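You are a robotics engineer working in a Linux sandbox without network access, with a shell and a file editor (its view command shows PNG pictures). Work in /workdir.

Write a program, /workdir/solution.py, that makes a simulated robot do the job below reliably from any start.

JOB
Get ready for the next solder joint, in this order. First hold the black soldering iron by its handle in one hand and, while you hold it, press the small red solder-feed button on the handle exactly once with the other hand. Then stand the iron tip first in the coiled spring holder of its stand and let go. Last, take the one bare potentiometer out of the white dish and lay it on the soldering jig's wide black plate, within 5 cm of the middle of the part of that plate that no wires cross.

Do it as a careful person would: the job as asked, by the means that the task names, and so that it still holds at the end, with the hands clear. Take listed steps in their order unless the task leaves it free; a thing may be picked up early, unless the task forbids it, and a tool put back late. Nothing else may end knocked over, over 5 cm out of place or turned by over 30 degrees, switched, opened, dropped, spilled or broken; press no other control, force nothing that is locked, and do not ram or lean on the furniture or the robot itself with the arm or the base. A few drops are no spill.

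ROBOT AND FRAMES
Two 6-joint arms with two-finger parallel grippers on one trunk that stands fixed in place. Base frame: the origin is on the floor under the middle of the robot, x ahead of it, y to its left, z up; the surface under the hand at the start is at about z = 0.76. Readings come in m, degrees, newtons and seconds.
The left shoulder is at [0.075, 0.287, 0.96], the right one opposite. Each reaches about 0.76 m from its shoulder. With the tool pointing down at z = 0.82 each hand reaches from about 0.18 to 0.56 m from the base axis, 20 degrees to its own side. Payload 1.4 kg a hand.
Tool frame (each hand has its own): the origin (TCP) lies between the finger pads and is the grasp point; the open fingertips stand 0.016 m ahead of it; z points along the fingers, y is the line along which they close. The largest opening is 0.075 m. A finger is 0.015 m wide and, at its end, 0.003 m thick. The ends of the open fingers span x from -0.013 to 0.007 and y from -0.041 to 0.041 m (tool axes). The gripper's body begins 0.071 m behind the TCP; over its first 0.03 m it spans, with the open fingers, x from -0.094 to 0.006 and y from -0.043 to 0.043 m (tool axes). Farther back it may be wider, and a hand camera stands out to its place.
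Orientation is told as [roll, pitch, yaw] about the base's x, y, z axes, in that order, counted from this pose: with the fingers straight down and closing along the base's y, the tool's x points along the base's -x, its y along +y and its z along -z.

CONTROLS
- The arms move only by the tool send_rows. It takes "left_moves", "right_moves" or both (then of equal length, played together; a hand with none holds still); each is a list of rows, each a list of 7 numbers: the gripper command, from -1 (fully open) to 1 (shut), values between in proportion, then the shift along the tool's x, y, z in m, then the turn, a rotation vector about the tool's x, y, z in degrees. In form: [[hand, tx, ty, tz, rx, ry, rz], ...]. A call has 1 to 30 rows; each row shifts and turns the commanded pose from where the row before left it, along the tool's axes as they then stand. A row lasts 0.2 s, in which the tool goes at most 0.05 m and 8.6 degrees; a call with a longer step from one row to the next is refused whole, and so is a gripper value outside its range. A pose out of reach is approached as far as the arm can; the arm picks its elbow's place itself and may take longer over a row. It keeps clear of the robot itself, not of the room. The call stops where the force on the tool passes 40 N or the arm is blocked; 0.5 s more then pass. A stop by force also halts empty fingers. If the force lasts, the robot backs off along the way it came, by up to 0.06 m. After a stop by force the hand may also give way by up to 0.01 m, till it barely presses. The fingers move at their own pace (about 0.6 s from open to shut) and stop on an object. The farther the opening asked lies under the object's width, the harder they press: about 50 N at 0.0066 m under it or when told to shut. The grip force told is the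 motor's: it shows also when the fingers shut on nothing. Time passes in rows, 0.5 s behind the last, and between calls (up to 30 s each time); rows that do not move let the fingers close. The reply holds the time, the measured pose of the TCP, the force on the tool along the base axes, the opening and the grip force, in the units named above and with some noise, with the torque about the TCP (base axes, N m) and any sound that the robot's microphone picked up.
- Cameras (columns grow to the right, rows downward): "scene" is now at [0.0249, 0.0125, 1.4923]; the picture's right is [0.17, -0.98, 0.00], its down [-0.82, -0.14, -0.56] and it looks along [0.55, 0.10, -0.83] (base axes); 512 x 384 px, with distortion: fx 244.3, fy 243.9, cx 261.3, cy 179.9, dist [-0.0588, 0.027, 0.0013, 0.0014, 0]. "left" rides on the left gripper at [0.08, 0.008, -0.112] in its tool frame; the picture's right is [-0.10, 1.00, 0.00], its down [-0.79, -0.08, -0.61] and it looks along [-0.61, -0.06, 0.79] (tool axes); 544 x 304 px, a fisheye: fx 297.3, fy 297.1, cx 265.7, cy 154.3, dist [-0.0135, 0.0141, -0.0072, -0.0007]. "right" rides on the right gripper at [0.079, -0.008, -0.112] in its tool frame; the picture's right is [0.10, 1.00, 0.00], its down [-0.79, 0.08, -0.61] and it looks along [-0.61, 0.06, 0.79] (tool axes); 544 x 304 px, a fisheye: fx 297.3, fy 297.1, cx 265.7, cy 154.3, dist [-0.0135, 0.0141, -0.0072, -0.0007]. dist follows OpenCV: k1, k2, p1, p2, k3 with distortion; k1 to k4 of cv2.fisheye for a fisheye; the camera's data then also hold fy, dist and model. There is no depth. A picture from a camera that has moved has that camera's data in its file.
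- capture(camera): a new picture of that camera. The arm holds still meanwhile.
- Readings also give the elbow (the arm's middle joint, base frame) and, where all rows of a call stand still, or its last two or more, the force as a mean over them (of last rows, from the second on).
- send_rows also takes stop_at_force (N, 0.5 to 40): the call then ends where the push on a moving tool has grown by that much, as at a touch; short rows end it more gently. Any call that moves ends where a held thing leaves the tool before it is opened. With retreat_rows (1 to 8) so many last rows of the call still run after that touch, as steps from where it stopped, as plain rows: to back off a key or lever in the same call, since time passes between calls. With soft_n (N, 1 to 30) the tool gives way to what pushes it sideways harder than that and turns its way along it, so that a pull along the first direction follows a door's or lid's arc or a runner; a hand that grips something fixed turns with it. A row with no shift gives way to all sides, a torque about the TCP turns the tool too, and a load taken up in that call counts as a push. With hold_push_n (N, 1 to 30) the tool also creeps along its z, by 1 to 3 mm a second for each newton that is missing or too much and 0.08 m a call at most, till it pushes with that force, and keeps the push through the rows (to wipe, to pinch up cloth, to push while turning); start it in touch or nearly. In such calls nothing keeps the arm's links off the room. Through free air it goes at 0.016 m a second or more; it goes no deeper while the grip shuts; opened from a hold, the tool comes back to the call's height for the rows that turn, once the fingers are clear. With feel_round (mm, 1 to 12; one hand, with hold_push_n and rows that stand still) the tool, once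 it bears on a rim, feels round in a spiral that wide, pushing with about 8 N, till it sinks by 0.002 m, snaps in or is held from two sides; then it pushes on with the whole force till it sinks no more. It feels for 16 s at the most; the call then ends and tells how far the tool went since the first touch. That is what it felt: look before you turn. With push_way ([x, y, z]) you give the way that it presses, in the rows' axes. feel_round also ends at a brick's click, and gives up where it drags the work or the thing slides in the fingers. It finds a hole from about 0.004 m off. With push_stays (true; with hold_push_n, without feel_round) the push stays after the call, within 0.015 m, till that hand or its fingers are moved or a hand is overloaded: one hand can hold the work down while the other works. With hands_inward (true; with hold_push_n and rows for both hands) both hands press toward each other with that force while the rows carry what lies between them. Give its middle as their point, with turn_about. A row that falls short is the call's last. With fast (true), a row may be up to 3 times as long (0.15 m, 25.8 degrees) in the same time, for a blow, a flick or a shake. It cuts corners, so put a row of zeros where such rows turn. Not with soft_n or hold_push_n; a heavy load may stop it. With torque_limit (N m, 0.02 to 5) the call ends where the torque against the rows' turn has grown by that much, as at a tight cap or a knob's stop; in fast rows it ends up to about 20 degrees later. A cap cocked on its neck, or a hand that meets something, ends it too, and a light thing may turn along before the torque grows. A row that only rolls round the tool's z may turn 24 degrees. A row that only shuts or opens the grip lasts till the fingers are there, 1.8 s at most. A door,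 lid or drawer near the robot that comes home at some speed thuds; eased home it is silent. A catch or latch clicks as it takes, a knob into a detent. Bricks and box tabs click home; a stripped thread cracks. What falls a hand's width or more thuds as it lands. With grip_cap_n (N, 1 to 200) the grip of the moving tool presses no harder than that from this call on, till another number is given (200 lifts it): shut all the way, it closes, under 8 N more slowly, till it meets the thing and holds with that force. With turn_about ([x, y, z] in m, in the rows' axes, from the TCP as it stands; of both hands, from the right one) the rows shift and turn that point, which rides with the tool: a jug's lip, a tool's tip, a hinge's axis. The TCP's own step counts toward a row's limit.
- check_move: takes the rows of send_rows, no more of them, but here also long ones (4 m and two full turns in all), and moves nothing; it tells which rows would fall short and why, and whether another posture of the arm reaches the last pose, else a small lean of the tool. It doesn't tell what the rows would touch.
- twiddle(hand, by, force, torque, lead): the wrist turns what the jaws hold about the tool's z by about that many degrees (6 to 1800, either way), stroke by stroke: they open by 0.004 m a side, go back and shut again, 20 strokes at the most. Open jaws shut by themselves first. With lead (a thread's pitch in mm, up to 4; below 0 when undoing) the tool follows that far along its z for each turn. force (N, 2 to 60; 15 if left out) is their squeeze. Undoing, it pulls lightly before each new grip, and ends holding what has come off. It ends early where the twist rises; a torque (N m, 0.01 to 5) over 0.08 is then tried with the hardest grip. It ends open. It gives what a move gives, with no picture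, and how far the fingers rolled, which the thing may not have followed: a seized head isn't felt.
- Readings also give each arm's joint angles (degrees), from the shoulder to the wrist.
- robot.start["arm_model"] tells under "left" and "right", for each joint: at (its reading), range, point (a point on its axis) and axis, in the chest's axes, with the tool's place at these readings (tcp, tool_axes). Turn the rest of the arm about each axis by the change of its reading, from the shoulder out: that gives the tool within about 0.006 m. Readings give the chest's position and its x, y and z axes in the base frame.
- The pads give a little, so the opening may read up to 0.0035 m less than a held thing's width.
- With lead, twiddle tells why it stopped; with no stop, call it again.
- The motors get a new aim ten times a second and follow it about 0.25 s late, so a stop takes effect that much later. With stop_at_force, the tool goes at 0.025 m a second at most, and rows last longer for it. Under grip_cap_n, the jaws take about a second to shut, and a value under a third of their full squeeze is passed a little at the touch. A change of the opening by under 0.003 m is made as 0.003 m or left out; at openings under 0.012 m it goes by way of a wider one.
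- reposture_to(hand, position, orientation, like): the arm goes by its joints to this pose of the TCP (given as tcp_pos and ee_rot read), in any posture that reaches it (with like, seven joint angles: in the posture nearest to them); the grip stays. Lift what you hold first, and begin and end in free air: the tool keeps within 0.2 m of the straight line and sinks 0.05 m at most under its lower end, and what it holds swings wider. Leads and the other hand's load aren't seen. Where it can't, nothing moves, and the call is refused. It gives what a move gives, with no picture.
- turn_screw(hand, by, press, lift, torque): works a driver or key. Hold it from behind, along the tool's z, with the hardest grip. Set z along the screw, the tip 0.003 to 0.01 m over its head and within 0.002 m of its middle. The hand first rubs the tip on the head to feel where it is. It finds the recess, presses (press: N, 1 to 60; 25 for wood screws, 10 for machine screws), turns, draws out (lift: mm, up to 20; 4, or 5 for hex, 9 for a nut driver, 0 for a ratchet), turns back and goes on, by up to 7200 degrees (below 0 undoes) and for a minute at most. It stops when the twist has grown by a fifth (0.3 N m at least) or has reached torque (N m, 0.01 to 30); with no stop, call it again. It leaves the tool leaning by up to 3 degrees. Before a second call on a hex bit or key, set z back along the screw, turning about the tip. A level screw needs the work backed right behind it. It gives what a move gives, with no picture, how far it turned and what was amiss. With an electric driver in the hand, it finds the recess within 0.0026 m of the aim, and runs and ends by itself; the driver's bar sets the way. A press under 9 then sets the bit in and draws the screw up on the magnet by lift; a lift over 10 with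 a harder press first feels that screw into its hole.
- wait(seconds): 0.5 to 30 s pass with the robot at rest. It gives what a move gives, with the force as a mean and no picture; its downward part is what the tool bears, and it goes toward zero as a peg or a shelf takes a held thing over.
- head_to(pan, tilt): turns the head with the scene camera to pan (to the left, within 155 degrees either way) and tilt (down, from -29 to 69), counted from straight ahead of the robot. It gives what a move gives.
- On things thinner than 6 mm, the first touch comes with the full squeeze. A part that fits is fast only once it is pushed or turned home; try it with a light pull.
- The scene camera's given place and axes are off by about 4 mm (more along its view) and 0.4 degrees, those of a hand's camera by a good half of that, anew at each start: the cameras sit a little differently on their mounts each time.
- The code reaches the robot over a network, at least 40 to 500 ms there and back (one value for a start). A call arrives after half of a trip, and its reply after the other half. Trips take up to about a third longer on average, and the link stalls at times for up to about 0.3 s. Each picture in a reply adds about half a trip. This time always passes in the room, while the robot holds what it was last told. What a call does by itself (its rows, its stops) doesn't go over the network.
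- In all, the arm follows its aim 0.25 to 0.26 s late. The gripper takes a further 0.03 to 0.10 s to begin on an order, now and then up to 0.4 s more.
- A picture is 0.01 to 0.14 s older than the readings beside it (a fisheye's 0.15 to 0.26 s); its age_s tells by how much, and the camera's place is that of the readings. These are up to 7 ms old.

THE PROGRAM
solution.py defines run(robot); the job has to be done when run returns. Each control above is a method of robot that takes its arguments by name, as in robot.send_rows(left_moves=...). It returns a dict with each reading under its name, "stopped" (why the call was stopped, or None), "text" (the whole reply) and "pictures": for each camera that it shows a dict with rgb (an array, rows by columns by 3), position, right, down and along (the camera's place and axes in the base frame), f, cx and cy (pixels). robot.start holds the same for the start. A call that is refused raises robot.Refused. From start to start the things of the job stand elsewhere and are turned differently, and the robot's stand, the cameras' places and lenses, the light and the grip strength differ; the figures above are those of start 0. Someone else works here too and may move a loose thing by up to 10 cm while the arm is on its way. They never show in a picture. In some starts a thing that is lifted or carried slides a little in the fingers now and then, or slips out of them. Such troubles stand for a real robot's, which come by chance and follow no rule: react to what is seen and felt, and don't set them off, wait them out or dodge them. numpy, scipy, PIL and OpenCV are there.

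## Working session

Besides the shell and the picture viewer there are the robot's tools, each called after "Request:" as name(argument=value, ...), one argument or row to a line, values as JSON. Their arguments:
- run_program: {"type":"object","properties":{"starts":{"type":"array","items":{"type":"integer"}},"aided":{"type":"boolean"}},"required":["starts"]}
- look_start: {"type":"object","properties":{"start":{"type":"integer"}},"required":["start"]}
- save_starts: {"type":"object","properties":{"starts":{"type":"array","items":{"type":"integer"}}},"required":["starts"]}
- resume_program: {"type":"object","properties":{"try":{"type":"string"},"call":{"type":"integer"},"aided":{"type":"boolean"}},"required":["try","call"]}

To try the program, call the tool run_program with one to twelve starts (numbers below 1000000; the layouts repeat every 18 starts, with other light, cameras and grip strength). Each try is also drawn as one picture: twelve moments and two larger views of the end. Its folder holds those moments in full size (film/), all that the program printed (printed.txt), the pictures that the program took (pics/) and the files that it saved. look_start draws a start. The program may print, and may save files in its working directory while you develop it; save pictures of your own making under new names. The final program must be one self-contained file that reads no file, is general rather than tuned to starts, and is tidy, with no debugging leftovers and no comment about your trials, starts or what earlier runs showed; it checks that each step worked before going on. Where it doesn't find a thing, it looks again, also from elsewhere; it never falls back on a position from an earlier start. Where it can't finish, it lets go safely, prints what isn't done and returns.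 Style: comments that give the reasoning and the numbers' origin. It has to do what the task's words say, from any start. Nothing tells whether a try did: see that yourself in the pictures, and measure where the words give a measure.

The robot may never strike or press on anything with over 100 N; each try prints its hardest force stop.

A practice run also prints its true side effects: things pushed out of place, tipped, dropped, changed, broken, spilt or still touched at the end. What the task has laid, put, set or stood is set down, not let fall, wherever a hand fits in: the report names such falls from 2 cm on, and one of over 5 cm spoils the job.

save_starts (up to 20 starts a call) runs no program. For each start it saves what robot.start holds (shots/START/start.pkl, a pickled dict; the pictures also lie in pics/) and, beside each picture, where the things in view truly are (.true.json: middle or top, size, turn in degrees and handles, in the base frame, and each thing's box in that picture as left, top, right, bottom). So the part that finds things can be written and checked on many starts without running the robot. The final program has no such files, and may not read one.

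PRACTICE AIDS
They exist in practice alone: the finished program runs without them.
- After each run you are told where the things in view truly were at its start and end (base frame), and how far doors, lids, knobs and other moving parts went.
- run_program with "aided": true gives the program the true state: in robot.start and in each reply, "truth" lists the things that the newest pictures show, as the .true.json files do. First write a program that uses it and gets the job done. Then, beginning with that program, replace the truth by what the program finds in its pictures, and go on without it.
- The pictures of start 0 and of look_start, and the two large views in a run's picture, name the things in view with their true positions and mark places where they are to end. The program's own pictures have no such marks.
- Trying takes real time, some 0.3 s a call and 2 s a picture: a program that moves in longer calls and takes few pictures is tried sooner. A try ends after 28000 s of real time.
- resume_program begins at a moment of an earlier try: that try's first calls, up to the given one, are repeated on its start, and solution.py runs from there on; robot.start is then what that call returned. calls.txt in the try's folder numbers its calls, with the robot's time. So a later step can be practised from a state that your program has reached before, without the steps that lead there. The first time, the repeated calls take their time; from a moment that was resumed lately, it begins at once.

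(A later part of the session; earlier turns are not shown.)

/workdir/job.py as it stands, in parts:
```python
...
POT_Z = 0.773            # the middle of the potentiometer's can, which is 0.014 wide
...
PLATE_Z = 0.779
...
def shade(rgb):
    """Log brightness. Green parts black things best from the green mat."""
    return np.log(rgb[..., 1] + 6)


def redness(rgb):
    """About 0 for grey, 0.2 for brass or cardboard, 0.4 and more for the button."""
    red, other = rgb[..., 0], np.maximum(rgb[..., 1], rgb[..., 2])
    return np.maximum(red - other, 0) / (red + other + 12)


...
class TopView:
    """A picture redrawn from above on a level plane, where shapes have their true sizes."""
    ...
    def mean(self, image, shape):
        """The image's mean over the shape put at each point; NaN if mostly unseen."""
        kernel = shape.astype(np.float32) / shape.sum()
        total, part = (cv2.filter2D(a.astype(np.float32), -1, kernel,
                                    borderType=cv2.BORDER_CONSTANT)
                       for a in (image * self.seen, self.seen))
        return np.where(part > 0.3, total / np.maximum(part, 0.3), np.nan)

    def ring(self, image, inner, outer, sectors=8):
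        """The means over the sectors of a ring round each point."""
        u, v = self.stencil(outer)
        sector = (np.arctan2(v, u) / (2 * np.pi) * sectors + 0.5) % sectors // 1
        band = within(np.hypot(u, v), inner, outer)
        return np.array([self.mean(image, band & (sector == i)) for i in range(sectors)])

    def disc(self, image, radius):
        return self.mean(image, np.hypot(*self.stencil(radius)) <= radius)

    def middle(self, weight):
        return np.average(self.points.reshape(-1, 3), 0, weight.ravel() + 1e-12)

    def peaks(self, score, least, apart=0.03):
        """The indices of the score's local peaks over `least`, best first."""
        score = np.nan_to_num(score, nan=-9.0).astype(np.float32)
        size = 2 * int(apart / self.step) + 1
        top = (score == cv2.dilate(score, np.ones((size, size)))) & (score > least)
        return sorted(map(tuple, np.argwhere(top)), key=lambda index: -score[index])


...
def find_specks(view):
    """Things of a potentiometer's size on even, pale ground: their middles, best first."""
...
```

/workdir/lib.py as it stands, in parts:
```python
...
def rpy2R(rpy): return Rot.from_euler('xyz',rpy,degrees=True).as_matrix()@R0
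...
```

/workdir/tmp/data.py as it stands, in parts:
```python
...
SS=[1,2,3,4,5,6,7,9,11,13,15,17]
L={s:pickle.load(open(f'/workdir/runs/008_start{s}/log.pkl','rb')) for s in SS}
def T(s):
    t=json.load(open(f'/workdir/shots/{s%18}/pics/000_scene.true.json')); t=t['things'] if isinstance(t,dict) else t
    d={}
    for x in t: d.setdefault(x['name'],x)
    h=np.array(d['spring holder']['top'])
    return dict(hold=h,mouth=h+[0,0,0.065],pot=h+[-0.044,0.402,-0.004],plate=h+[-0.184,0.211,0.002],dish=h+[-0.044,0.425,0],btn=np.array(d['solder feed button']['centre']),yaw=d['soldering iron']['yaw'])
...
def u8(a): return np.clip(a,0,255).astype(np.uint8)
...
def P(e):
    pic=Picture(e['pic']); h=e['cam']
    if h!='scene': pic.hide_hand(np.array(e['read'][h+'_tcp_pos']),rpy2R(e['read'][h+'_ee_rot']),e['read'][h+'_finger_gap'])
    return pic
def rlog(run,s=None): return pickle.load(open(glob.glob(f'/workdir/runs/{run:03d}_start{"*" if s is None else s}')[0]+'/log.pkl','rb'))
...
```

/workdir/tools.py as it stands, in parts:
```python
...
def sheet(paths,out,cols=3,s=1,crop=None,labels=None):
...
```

View /workdir/tmp/a.png

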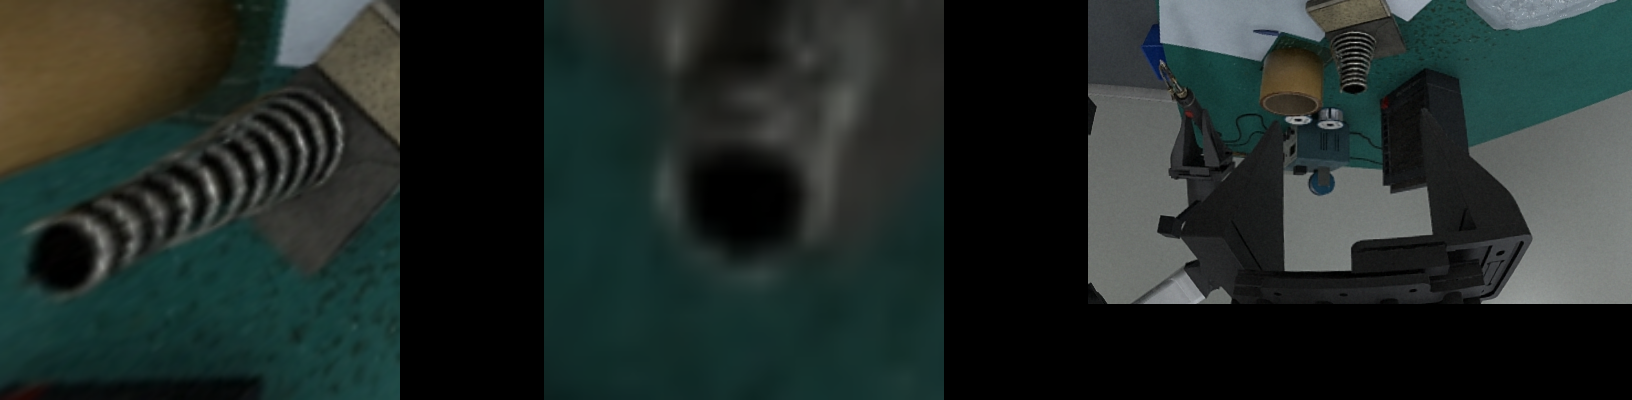

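```bash
cd /workdir/tmp; cat > t1.py <<'EOF'
from data import *
from lib import rpy2R
ims=[];lab=[]
for s,idx in ((1,(39,41,43,49)),(7,(35,37,40,46)),(5,(47,49,52,57,59,62))):
    M=rlog(17,s)
    for i in idx:
        e=M[i]; r=e['read']; tcp=np.array(r['left_tcp_pos']); A=rpy2R(r['left_ee_rot']); g=r['left_finger_gap']
        z=POT_Z
        if e['tag']=='touched': z=min((tcp+A@[0,k*g/2,0.016])[2] for k in(-1,1))+0.01
        if e['tag']=='released': z=PLATE_Z+0.01
        v=TopView(P(e),tcp,0.08,z,0.001); sp=find_specks(v)
        red=v.disc(redness(v.rgb),0.018)
        im=cv2.resize(u8(v.rgb*(0.5+0.5*v.seen[...,None])),None,fx=2.4,fy=2.4)
        for p,sc in sp:
            k=((p-v.points[0,0])[:2]/0.001).round().astype(int); cv2.circle(im,(int(k[1]*2.4),int(k[0]*2.4)),3,(0,255,0),-1)
            near=np.linalg.norm(v.points-p,axis=-1)<0.018
            print(s,i,e['tag'],p,round(sc,2),'tool',((p-tcp)@A*1000).round(1),'red',np.percentile(redness(v.rgb)[near],97).round(2))
        ims.append(im); lab.append(f'{s} {i} '+e['tag'])
sheet(ims,'a.png',4,1,None,lab)
EOF
python t1.py
```

```text
1 39 speck [0.418 0.183 0.773] 0.69 tool [ 1.3  3.2 81.2] red 0.04
1 39 speck [0.491 0.142 0.773] 0.55 tool [-41.5  75.2  80.7] red 0.06
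1 39 speck [0.341 0.194 0.773] 0.5 tool [ 12.5 -74.3  81.6] red 0.32
1 39 speck [0.354 0.167 0.773] 0.48 tool [-14.7 -61.4  81.5] red 0.27
1 39 speck [0.471 0.219 0.773] 0.43 tool [36.4 56.7 81. ] red 0.03
1 39 speck [0.469 0.17  0.773] 0.41 tool [-12.4  54.1  80.9] red 0.03
1 39 speck [0.377 0.14  0.773] 0.24 tool [-41.3 -38.6  81.3] red 0.05
1 39 speck [0.364 0.232 0.773] 0.17 tool [ 50.2 -50.5  81.6] red 0.05
1 39 speck [0.435 0.137 0.773] 0.13 tool [-45.1  19.5  80.9] red 0.05
1 41 speck [0.42  0.186 0.773] 0.62 tool [ 6.9 -3.1 37.3] red 0.03
1 41 speck [0.355 0.17  0.773] 0.61 tool [ -9.  -68.4  36.6] red 0.29
1 41 speck [0.497 0.142 0.773] 0.57 tool [-37.2  73.8  38.5] red 0.06
1 41 speck [0.473 0.219 0.773] 0.42 tool [40.  49.7 37.8] red 0.03
1 41 speck [0.473 0.173 0.773] 0.37 tool [-6.2 49.5 38. ] red 0.03
1 41 speck [0.364 0.235 0.773] 0.16 tool [ 55.4 -59.8  36.4] red 0.05
1 41 speck [0.399 0.113 0.773] 0.09 tool [-66.5 -24.   37.5] red 0.05
1 41 speck [0.407 0.141 0.773] 0.08 tool [-38.7 -16.1  37.4] red 0.05
1 43 touched [0.421 0.19  0.774] 0.66 tool [3.8 0.9 6. ] red 0.04
1 43 touched [0.351 0.179 0.774] 0.43 tool [ -7.7 -68.4   6.1] red 0.34
1 43 touched [0.345 0.197 0.774] 0.4 tool [ 10.4 -74.7   6.2] red 0.33
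1 43 touched [0.474 0.183 0.774] 0.4 tool [-2.7 54.2  5.9] red 0.03
1 43 touched [0.475 0.233 0.774] 0.36 tool [46.7 54.7  6.2] red 0.03
1 43 touched [0.419 0.132 0.774] 0.2 tool [-54.3  -0.6   5.7] red 0.05
1 43 touched [0.373 0.187 0.774] 0.19 tool [  0.9 -46.9   6.1] red 0.06
1 43 touched [0.366 0.246 0.774] 0.19 tool [ 59.1 -54.4   6.4] red 0.05
1 49 released [ 0.231 -0.025  0.789] 0.53 tool [-18.  -62.5  49.9] red 0.07
1 49 released [0.246 0.052 0.789] 0.47 tool [ 59.4 -47.4  49.4] red 0.02
1 49 released [ 0.364 -0.048  0.789] 0.44 tool [-40.8  70.8  50.5] red 0.41
1 49 released [ 0.293 -0.011  0.789] 0.34 tool [-4.5 -0.5 50. ] red 0.07
1 49 released [ 0.293 -0.042  0.789] 0.28 tool [-35.2  -0.1  50.2] red 0.09
1 49 released [0.369 0.04  0.789] 0.25 tool [46.8 75.9 49.9] red 0.25
1 49 released [ 0.298 -0.074  0.789] 0.21 tool [-67.    5.   50.5] red 0.16
1 49 released [0.349 0.042 0.789] 0.2 tool [48.5 56.1 49.9] red 0.24
1 49 released [0.227 0.007 0.789] 0.14 tool [ 13.7 -66.1  49.7] red 0.01
1 49 released [0.347 0.007 0.789] 0.14 tool [13.9 53.6 50.1] red 0.32
1 49 released [ 0.272 -0.082  0.789] 0.1 tool [-74.7 -20.8  50.5] red 0.16
7 35 speck [0.577 0.279 0.773] 0.68 tool [-13.5  -5.8  84.8] red 0.0
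7 35 speck [0.493 0.309 0.773] 0.49 tool [ 17.3 -88.   69.9] red 0.3
7 35 speck [0.633 0.326 0.773] 0.43 tool [33.7 50.6 94.5] red 0.0
7 35 speck [0.631 0.276 0.773] 0.28 tool [-16.5  48.1  94.4] red 0.0
7 35 speck [0.51  0.27  0.773] 0.28 tool [-22.1 -70.9  73.3] red 0.29
7 35 speck [0.632 0.295 0.773] 0.28 tool [ 2.7 48.6 94.4] red 0.0
7 35 speck [0.525 0.336 0.773] 0.17 tool [ 44.5 -56.1  75.4] red 0.02
7 35 speck [0.615 0.227 0.773] 0.13 tool [-65.6  31.7  91.8] red 0.02
7 35 speck [0.564 0.227 0.773] 0.09 tool [-65.4 -18.5  82.9] red 0.02
7 37 speck [0.575 0.278 0.773] 0.66 tool [-0.8 -7.  33.6] red 0.0
7 37 speck [0.501 0.29  0.773] 0.44 tool [ 10.7 -79.5  21.3] red 0.32
7 37 speck [0.629 0.272 0.773] 0.42 tool [-6.5 47.  42.8] red 0.0
7 37 speck [0.63  0.319 0.773] 0.41 tool [41.  47.3 42.6] red 0.0
7 37 speck [0.509 0.269 0.773] 0.39 tool [ -9.4 -71.3  22.8] red 0.33
7 37 speck [0.519 0.338 0.773] 0.19 tool [ 58.9 -62.4  23.9] red 0.02
7 37 speck [0.561 0.222 0.773] 0.09 tool [-56.8 -20.6  31.6] red 0.02
7 37 speck [0.553 0.207 0.773] 0.09 tool [-71.6 -28.   30.4] red 0.02
7 37 speck [0.594 0.229 0.773] 0.09 tool [-49.7  11.8  37. ] red 0.02
7 40 touched [0.579 0.288 0.784] 0.55 tool [ 8.6 -2.1  8.8] red 0.0
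7 40 touched [0.505 0.3   0.784] 0.46 tool [ 21.2 -75.   -4.8] red 0.34
7 40 touched [0.625 0.282 0.784] 0.44 tool [ 2.2 43.1 17.1] red 0.0
7 40 touched [0.575 0.202 0.784] 0.42 tool [-77.4  -5.9   8.2] red 0.02
7 40 touched [0.517 0.276 0.784] 0.28 tool [ -3.4 -62.8  -2.5] red 0.36
7 40 touched [0.625 0.32  0.784] 0.27 tool [40.4 43.6 17.2] red 0.0
7 40 touched [0.657 0.237 0.784] 0.25 tool [-43.1  74.2  23. ] red 0.01
7 40 touched [0.578 0.235 0.784] 0.21 tool [-44.8  -3.2   8.6] red 0.02
7 40 touched [0.528 0.339 0.784] 0.21 tool [ 59.9 -51.4  -0.5] red 0.02
7 40 touched [0.657 0.302 0.784] 0.1 tool [21.8 75.1 23.1] red 0.0
7 46 released [0.512 0.056 0.789] 0.57 tool [-43.   69.8  58.5] red 0.35
7 46 released [0.441 0.093 0.789] 0.51 tool [-6.2 -0.5 57.8] red 0.02
7 46 released [0.367 0.155 0.789] 0.48 tool [ 55.7 -75.   57.1] red 0.0
7 46 released [0.367 0.119 0.789] 0.44 tool [ 19.1 -74.9  57.1] red 0.0
7 46 released [0.507 0.146 0.789] 0.33 tool [47.4 65.  58.6] red 0.17
7 46 released [0.432 0.149 0.789] 0.29 tool [ 50.  -10.8  57.8] red 0.05
7 46 released [0.507 0.132 0.789] 0.29 tool [33.4 64.9 58.5] red 0.2
7 46 released [0.43  0.139 0.789] 0.28 tool [ 39.1 -11.7  57.7] red 0.05
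7 46 released [0.444 0.042 0.789] 0.26 tool [-57.3   2.3  57.7] red 0.06
7 46 released [0.397 0.138 0.789] 0.24 tool [ 38.3 -45.1  57.4] red 0.0
7 46 released [0.499 0.085 0.789] 0.21 tool [-14.2  56.9  58.4] red 0.29
7 46 released [0.385 0.083 0.789] 0.2 tool [-16.3 -57.   57.2] red 0.0
7 46 released [0.478 0.129 0.789] 0.18 tool [29.6 35.6 58.2] red 0.0
7 46 released [0.394 0.156 0.789] 0.12 tool [ 56.4 -47.9  57.4] red 0.0
5 47 speck [0.621 0.225 0.773] 0.69 tool [-15.2 -31.   78.8] red 0.01
5 47 speck [0.541 0.236 0.773] 0.56 tool [  -3.5 -102.9   45.1] red 0.32
5 47 speck [0.693 0.173 0.773] 0.5 tool [-67.6  32.9 111. ] red 0.02
5 47 speck [0.685 0.273 0.773] 0.43 tool [ 32.5  28.4 103.6] red 0.0
5 47 speck [0.553 0.21  0.773] 0.35 tool [-29.7 -92.9  51.1] red 0.29
5 47 speck [0.569 0.296 0.773] 0.25 tool [ 56.2 -76.3  54.1] red 0.02
5 47 speck [0.616 0.168 0.773] 0.25 tool [-71.3 -36.8  79.1] red 0.02
5 47 speck [0.572 0.232 0.773] 0.2 tool [ -7.3 -75.2  58.1] red 0.03
5 47 speck [0.681 0.221 0.773] 0.17 tool [-19.   23.3 104. ] red 0.0
5 47 speck [0.665 0.171 0.773] 0.16 tool [-69.3   8.   99.7] red 0.02
5 49 speck [0.623 0.228 0.773] 0.49 tool [  4.4 -17.9  34.6] red 0.01
5 49 speck [0.552 0.209 0.773] 0.49 tool [-16.  -82.7   5.3] red 0.34
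5 49 speck [0.685 0.262 0.773] 0.38 tool [39.4 38.1 58.9] red 0.0
5 49 speck [0.682 0.226 0.773] 0.24 tool [ 3.7 35.8 59.9] red 0.0
5 49 speck [0.561 0.289 0.773] 0.18 tool [ 64.5 -73.5   5. ] red 0.03
5 49 speck [0.663 0.18  0.773] 0.17 tool [-43.2  18.1  54.3] red 0.01
5 49 speck [0.627 0.162 0.773] 0.17 tool [-61.2 -14.3  40.1] red 0.03
5 52 touched [0.553 0.222 0.781] 0.74 tool [ -6.3 -72.4 -20.7] red 0.36
5 52 touched [0.578 0.235 0.781] 0.47 tool [  6.6 -49.4 -10.5] red 0.03
5 52 touched [0.629 0.235 0.781] 0.45 tool [ 7.3 -3.2 11.5] red 0.01
5 52 touched [0.684 0.222 0.781] 0.35 tool [-5.6 46.6 36.1] red 0.0
5 52 touched [0.688 0.266 0.781] 0.24 tool [39.  50.1 35.1] red 0.0
5 52 touched [0.579 0.289 0.781] 0.16 tool [ 61.  -47.7 -12.8] red 0.03
5 52 touched [0.616 0.181 0.781] 0.13 tool [-46.5 -16.    8.5] red 0.02
5 52 touched [0.665 0.28  0.781] 0.1 tool [52.3 29.8 24.7] red 0.0
5 52 touched [0.635 0.172 0.781] 0.09 tool [-56.1   0.9  17.2] red 0.02
5 52 touched [0.706 0.182 0.781] 0.08 tool [-44.6  65.4  47.3] red 0.0
5 57 speck [0.53  0.253 0.773] 0.52 tool [ 51.6 -63.5  68.4] red 0.33
5 57 speck [0.551 0.208 0.773] 0.46 tool [  6.8 -45.2  76.2] red 0.33
5 57 speck [0.566 0.128 0.773] 0.33 tool [-73.1 -33.   84.5] red 0.03
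5 57 speck [0.576 0.242 0.773] 0.32 tool [ 40.6 -19.3  80.9] red 0.03
5 57 speck [0.579 0.188 0.773] 0.19 tool [-13.7 -18.8  84.5] red 0.03
5 57 speck [0.647 0.172 0.773] 0.18 tool [-30.5  46.7 103.1] red 0.02
5 57 speck [0.613 0.177 0.773] 0.09 tool [-25.5  14.   94. ] red 0.02
5 59 speck [0.526 0.26  0.773] 0.5 tool [ 51.  -34.4  32.8] red 0.34
5 59 speck [0.549 0.208 0.773] 0.42 tool [ -0.9 -11.6  38.5] red 0.36
5 59 speck [0.577 0.251 0.773] 0.36 tool [42.2 15.5 42.2] red 0.03
5 59 speck [0.539 0.131 0.773] 0.24 tool [-78.  -21.3  38.9] red 0.03
5 59 speck [0.574 0.187 0.773] 0.24 tool [-22.2  13.1  43.6] red 0.03
5 59 speck [0.63  0.17  0.773] 0.23 tool [-37.9  67.5  54.1] red 0.02
5 62 touched [0.543 0.132 0.773] 0.59 tool [-76.1  -9.3   9.7] red 0.03
5 62 touched [0.551 0.211 0.773] 0.57 tool [ 2.3 -1.2  8.8] red 0.38
5 62 touched [0.525 0.263 0.773] 0.53 tool [ 54.2 -26.5   2.7] red 0.37
5 62 touched [0.58  0.255 0.773] 0.45 tool [46.4 27.3 12.5] red 0.03
5 62 touched [0.473 0.194 0.773] 0.44 tool [-14.8 -78.   -4.4] red 0.16
5 62 touched [0.579 0.234 0.773] 0.42 tool [25.8 26.5 13. ] red 0.03
5 62 touched [0.541 0.18  0.773] 0.28 tool [-28.1 -11.5   7.8] red 0.03
5 62 touched [0.626 0.17  0.773] 0.23 tool [-37.9  72.4  23.1] red 0.02
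5 62 touched [0.607 0.192 0.773] 0.1 tool [-15.9  53.4  19. ] red 0.0
```

View /workdir/tmp/a.png

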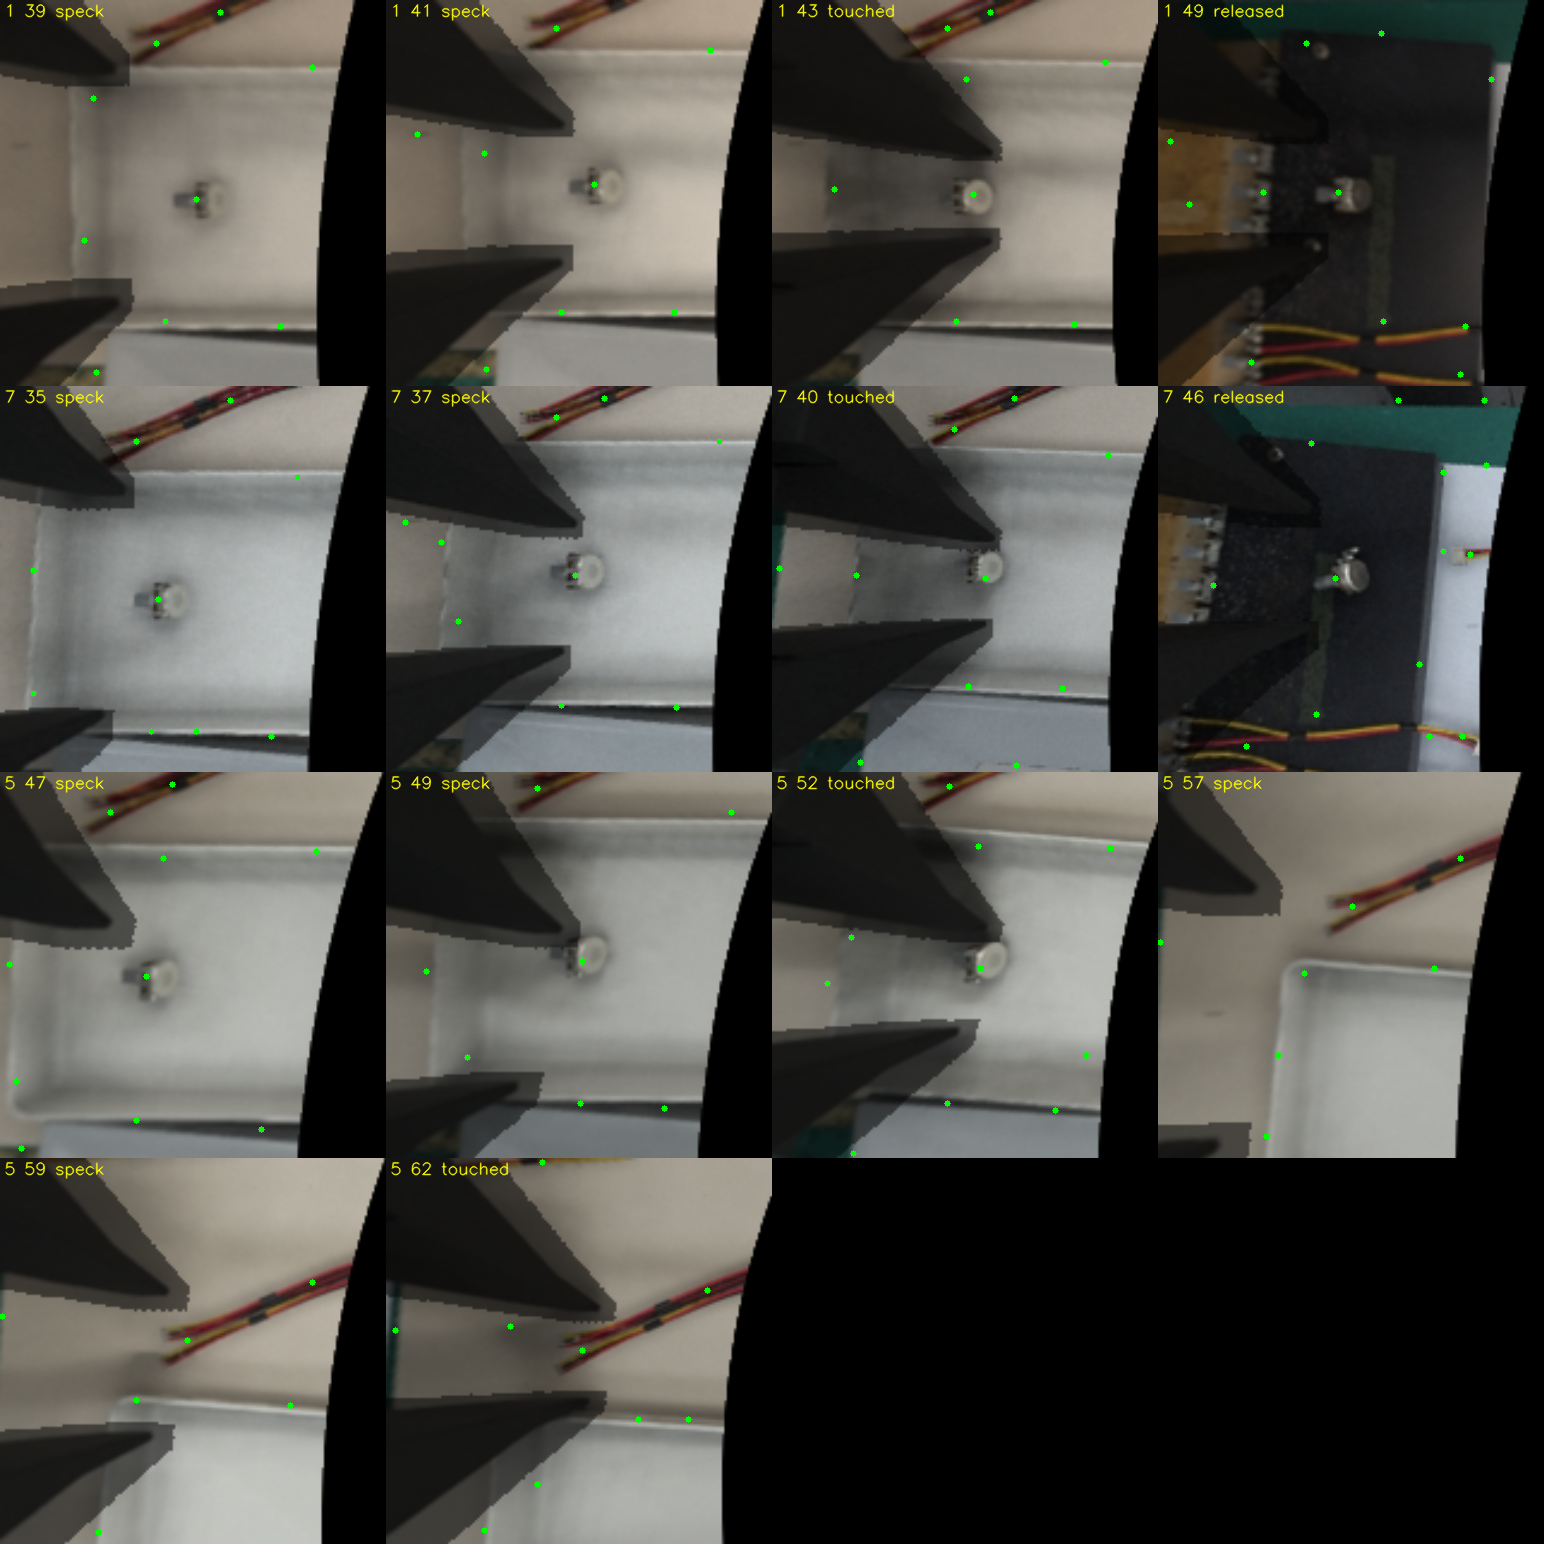

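```bash
cd /workdir/tmp; cat > t2.py <<'EOF'
from data import *
from lib import rpy2R
def find_pots(view):
    brightness = cv2.GaussianBlur(shade(view.rgb+FL), (0, 0), 0.0008 / view.step)
    gx, gy = np.array(np.gradient(brightness)) / view.step
    slope = np.hypot(gx, gy) + 1e-6
    edges = np.clip((slope - LO) / HI, 0, 1) * cv2.erode(view.seen, np.ones((5, 5)))
    one_way = np.hypot(*(view.disc(edges * part / slope ** 2, 0.011) for part in (gx * gx - gy * gy, 2 * gx * gy)))
    round_about = np.sort(np.nan_to_num(view.ring(edges, 0.017, 0.023)), 0)[3:-1].mean(0)
    score = view.disc(edges, 0.011) - one_way - round_about - 4*view.disc(np.maximum(redness(view.rgb)-0.1,0),0.018)*3
    found = []
    for index in view.peaks(score, 0.05, 0.015):
        near = np.linalg.norm(view.points - view.points[index], axis=-1) < 0.014
        found.append((view.middle(edges * near), score[index]))
    return found
FL,LO,HI=20,12,36
def rep(tag,sp,true,tol):
    good=[sc for p,sc in sp if true is not None and np.linalg.norm((p-true)[:2])<tol]; bad=[(sc,p) for p,sc in sp if true is None or np.linalg.norm((p-true)[:2])>=tol]
    print(tag,'pot',np.round(good,2),'others',[(round(float(sc),2),p[:2].round(3).tolist()) for sc,p in bad[:2]])
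for s,idx in ((1,(39,41,43,49)),(7,(35,37,40,46)),(5,(47,49,52,57,59,62))):
    M=rlog(17,s)
    for i in idx:
        e=M[i]; r=e['read']; tcp=np.array(r['left_tcp_pos']); z=PLATE_Z+0.01 if e['tag']=='released' else POT_Z
        rep(f'{s} {i} {e["tag"]}',find_pots(TopView(P(e),tcp,0.08,z,0.001)),None if i>55 else tcp,0.025)
for s in SS:
    for i in (2,4):
        e=L[s][i]; rep(f'{s} {i}',find_pots(TopView(P(e),T(s)['pot'],0.12,POT_Z,0.001)),T(s)['pot'],0.025)
print('head')
for s in SS:
    e=L[s][0]; rep(f'{s}',find_pots(TopView(P(e),T(s)['dish'],0.1,POT_Z,0.001)),T(s)['pot'],0.02)
M=rlog(17,5)
for i in (54,63,64,65,66): rep(f'moved {i}',find_pots(TopView(P(M[i]),T(5)['dish'],0.1,POT_Z,0.001)),np.array([0.624,0.322,0.773]),0.02)
for s,i,t in ((1,50,[0.293,-0.01,0.787]),(7,47,[0.44,0.111,0.787])): rep(f'end {s}',find_pots(TopView(P(rlog(17,s)[i]),t,0.06,0.787,0.001)),np.array(t),0.02)
EOF
python t2.py
```

```text
1 39 speck pot [0.68] others [(0.43, [0.491, 0.142]), (0.18, [0.377, 0.14])]
1 41 speck pot [0.6] others [(0.51, [0.497, 0.142]), (0.06, [0.403, 0.137])]
1 43 touched pot [0.63] others [(0.14, [0.425, 0.133]), (0.06, [0.405, 0.123])]
1 49 released pot [0.35] others [(0.4, [0.23, -0.025]), (0.38, [0.292, -0.042])]
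7 35 speck pot [0.68] others [(0.06, [0.614, 0.237])]
7 37 speck pot [0.59] others [(0.08, [0.558, 0.22])]
7 40 touched pot [0.43] others [(0.16, [0.531, 0.281]), (0.14, [0.569, 0.225])]
7 46 released pot [0.63] others [(0.55, [0.367, 0.156]), (0.34, [0.446, 0.043])]
5 47 speck pot [0.67] others [(0.38, [0.693, 0.173]), (0.06, [0.669, 0.175])]
5 49 speck pot [0.51] others [(0.16, [0.575, 0.222]), (0.15, [0.661, 0.184])]
5 52 touched pot [0.4] others [(0.46, [0.578, 0.229]), (0.09, [0.64, 0.164])]
5 57 speck pot [] others [(0.29, [0.579, 0.187])]
5 59 speck pot [] others [(0.07, [0.576, 0.183]), (0.06, [0.553, 0.133])]
5 62 touched pot [] others [(0.12, [0.545, 0.132]), (0.05, [0.542, 0.18])]
1 2 pot [0.54] others [(0.3, [0.371, 0.14]), (0.29, [0.485, 0.087])]
1 4 pot [0.6] others [(0.51, [0.536, 0.233]), (0.47, [0.497, 0.139])]
2 2 pot [0.56] others [(0.32, [0.587, 0.242]), (0.29, [0.513, 0.149])]
2 4 pot [0.6] others [(0.56, [0.547, 0.142]), (0.53, [0.449, 0.082])]
3 2 pot [0.52] others [(0.27, [0.574, 0.18]), (0.25, [0.48, 0.187])]
3 4 pot [0.57] others [(0.5, [0.632, 0.171]), (0.3, [0.606, 0.178])]
4 2 pot [0.6] others [(0.56, [0.684, 0.289]), (0.43, [0.628, 0.195])]
4 4 pot [0.6] others [(0.71, [0.684, 0.282]), (0.39, [0.665, 0.193])]
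5 2 pot [0.6] others [(0.57, [0.701, 0.173]), (0.32, [0.693, 0.125])]
5 4 pot [0.48] others [(0.57, [0.733, 0.165]), (0.06, [0.719, 0.23])]
6 2 pot [0.51] others [(0.29, [0.434, 0.133]), (0.25, [0.43, 0.272])]
6 4 pot [0.66] others [(0.34, [0.586, 0.113]), (0.34, [0.56, 0.124])]
7 2 pot [0.63] others [(0.31, [0.645, 0.188]), (0.29, [0.523, 0.173])]
7 4 pot [0.64] others [(0.53, [0.683, 0.218]), (0.34, [0.656, 0.227])]
9 2 pot [0.61] others [(0.24, [0.569, 0.187]), (0.21, [0.467, 0.121])]
9 4 pot [0.59] others [(0.51, [0.636, 0.282]), (0.45, [0.629, 0.182])]
11 2 pot [0.63] others [(0.26, [0.428, 0.427]), (0.14, [0.43, 0.29])]
11 4 pot [0.58] others [(0.52, [0.555, 0.281]), (0.32, [0.584, 0.273])]
13 2 pot [0.59] others [(0.46, [0.534, 0.287]), (0.4, [0.476, 0.143])]
13 4 pot [0.56] others [(0.59, [0.536, 0.281]), (0.52, [0.392, 0.124])]
15 2 pot [0.58] others [(0.64, [0.634, 0.352]), (0.29, [0.559, 0.245])]
15 4 pot [0.66] others [(0.54, [0.629, 0.339]), (0.48, [0.591, 0.25])]
17 2 pot [0.53] others [(0.32, [0.586, 0.24]), (0.24, [0.408, 0.072])]
17 4 pot [0.59] others [(0.57, [0.546, 0.14]), (0.46, [0.445, 0.078])]
head
1 pot [0.6] others [(0.12, [0.485, 0.142]), (0.1, [0.373, 0.27])]
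2 pot [0.49] others [(0.12, [0.541, 0.134]), (0.11, [0.394, 0.151])]
3 pot [0.24] others [(0.23, [0.453, 0.211]), (0.13, [0.601, 0.197])]
4 pot [0.69] others [(0.28, [0.499, 0.199]), (0.27, [0.641, 0.188])]
5 pot [0.67] others [(0.23, [0.688, 0.199]), (0.23, [0.542, 0.209])]
6 pot [0.57] others [(0.23, [0.535, 0.147]), (0.2, [0.391, 0.162])]
7 pot [0.35] others [(0.22, [0.631, 0.254]), (0.14, [0.494, 0.263])]
9 pot [0.5] others [(0.22, [0.592, 0.194]), (0.18, [0.479, 0.328])]
11 pot [0.38] others [(0.15, [0.534, 0.297]), (0.06, [0.392, 0.308])]
13 pot [0.52] others [(0.27, [0.375, 0.331]), (0.17, [0.474, 0.194])]
15 pot [0.34] others [(0.25, [0.589, 0.252]), (0.14, [0.479, 0.38])]
17 pot [0.51] others [(0.21, [0.533, 0.145]), (0.17, [0.42, 0.275])]
moved 54 pot [0.23] others [(0.35, [0.69, 0.196]), (0.33, [0.544, 0.208])]
moved 63 pot [0.12] others [(0.33, [0.69, 0.195]), (0.23, [0.546, 0.211])]
moved 64 pot [0.29] others [(0.32, [0.691, 0.193]), (0.21, [0.683, 0.347])]
moved 65 pot [0.2] others [(0.36, [0.688, 0.195]), (0.24, [0.684, 0.346])]
moved 66 pot [0.17] others [(0.45, [0.69, 0.194]), (0.36, [0.684, 0.344])]
end 1 pot [0.58] others [(0.73, [0.341, -0.061]), (0.6, [0.248, -0.053])]
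end 7 pot [0.46] others [(0.82, [0.392, 0.056]), (0.49, [0.412, 0.154])]
```

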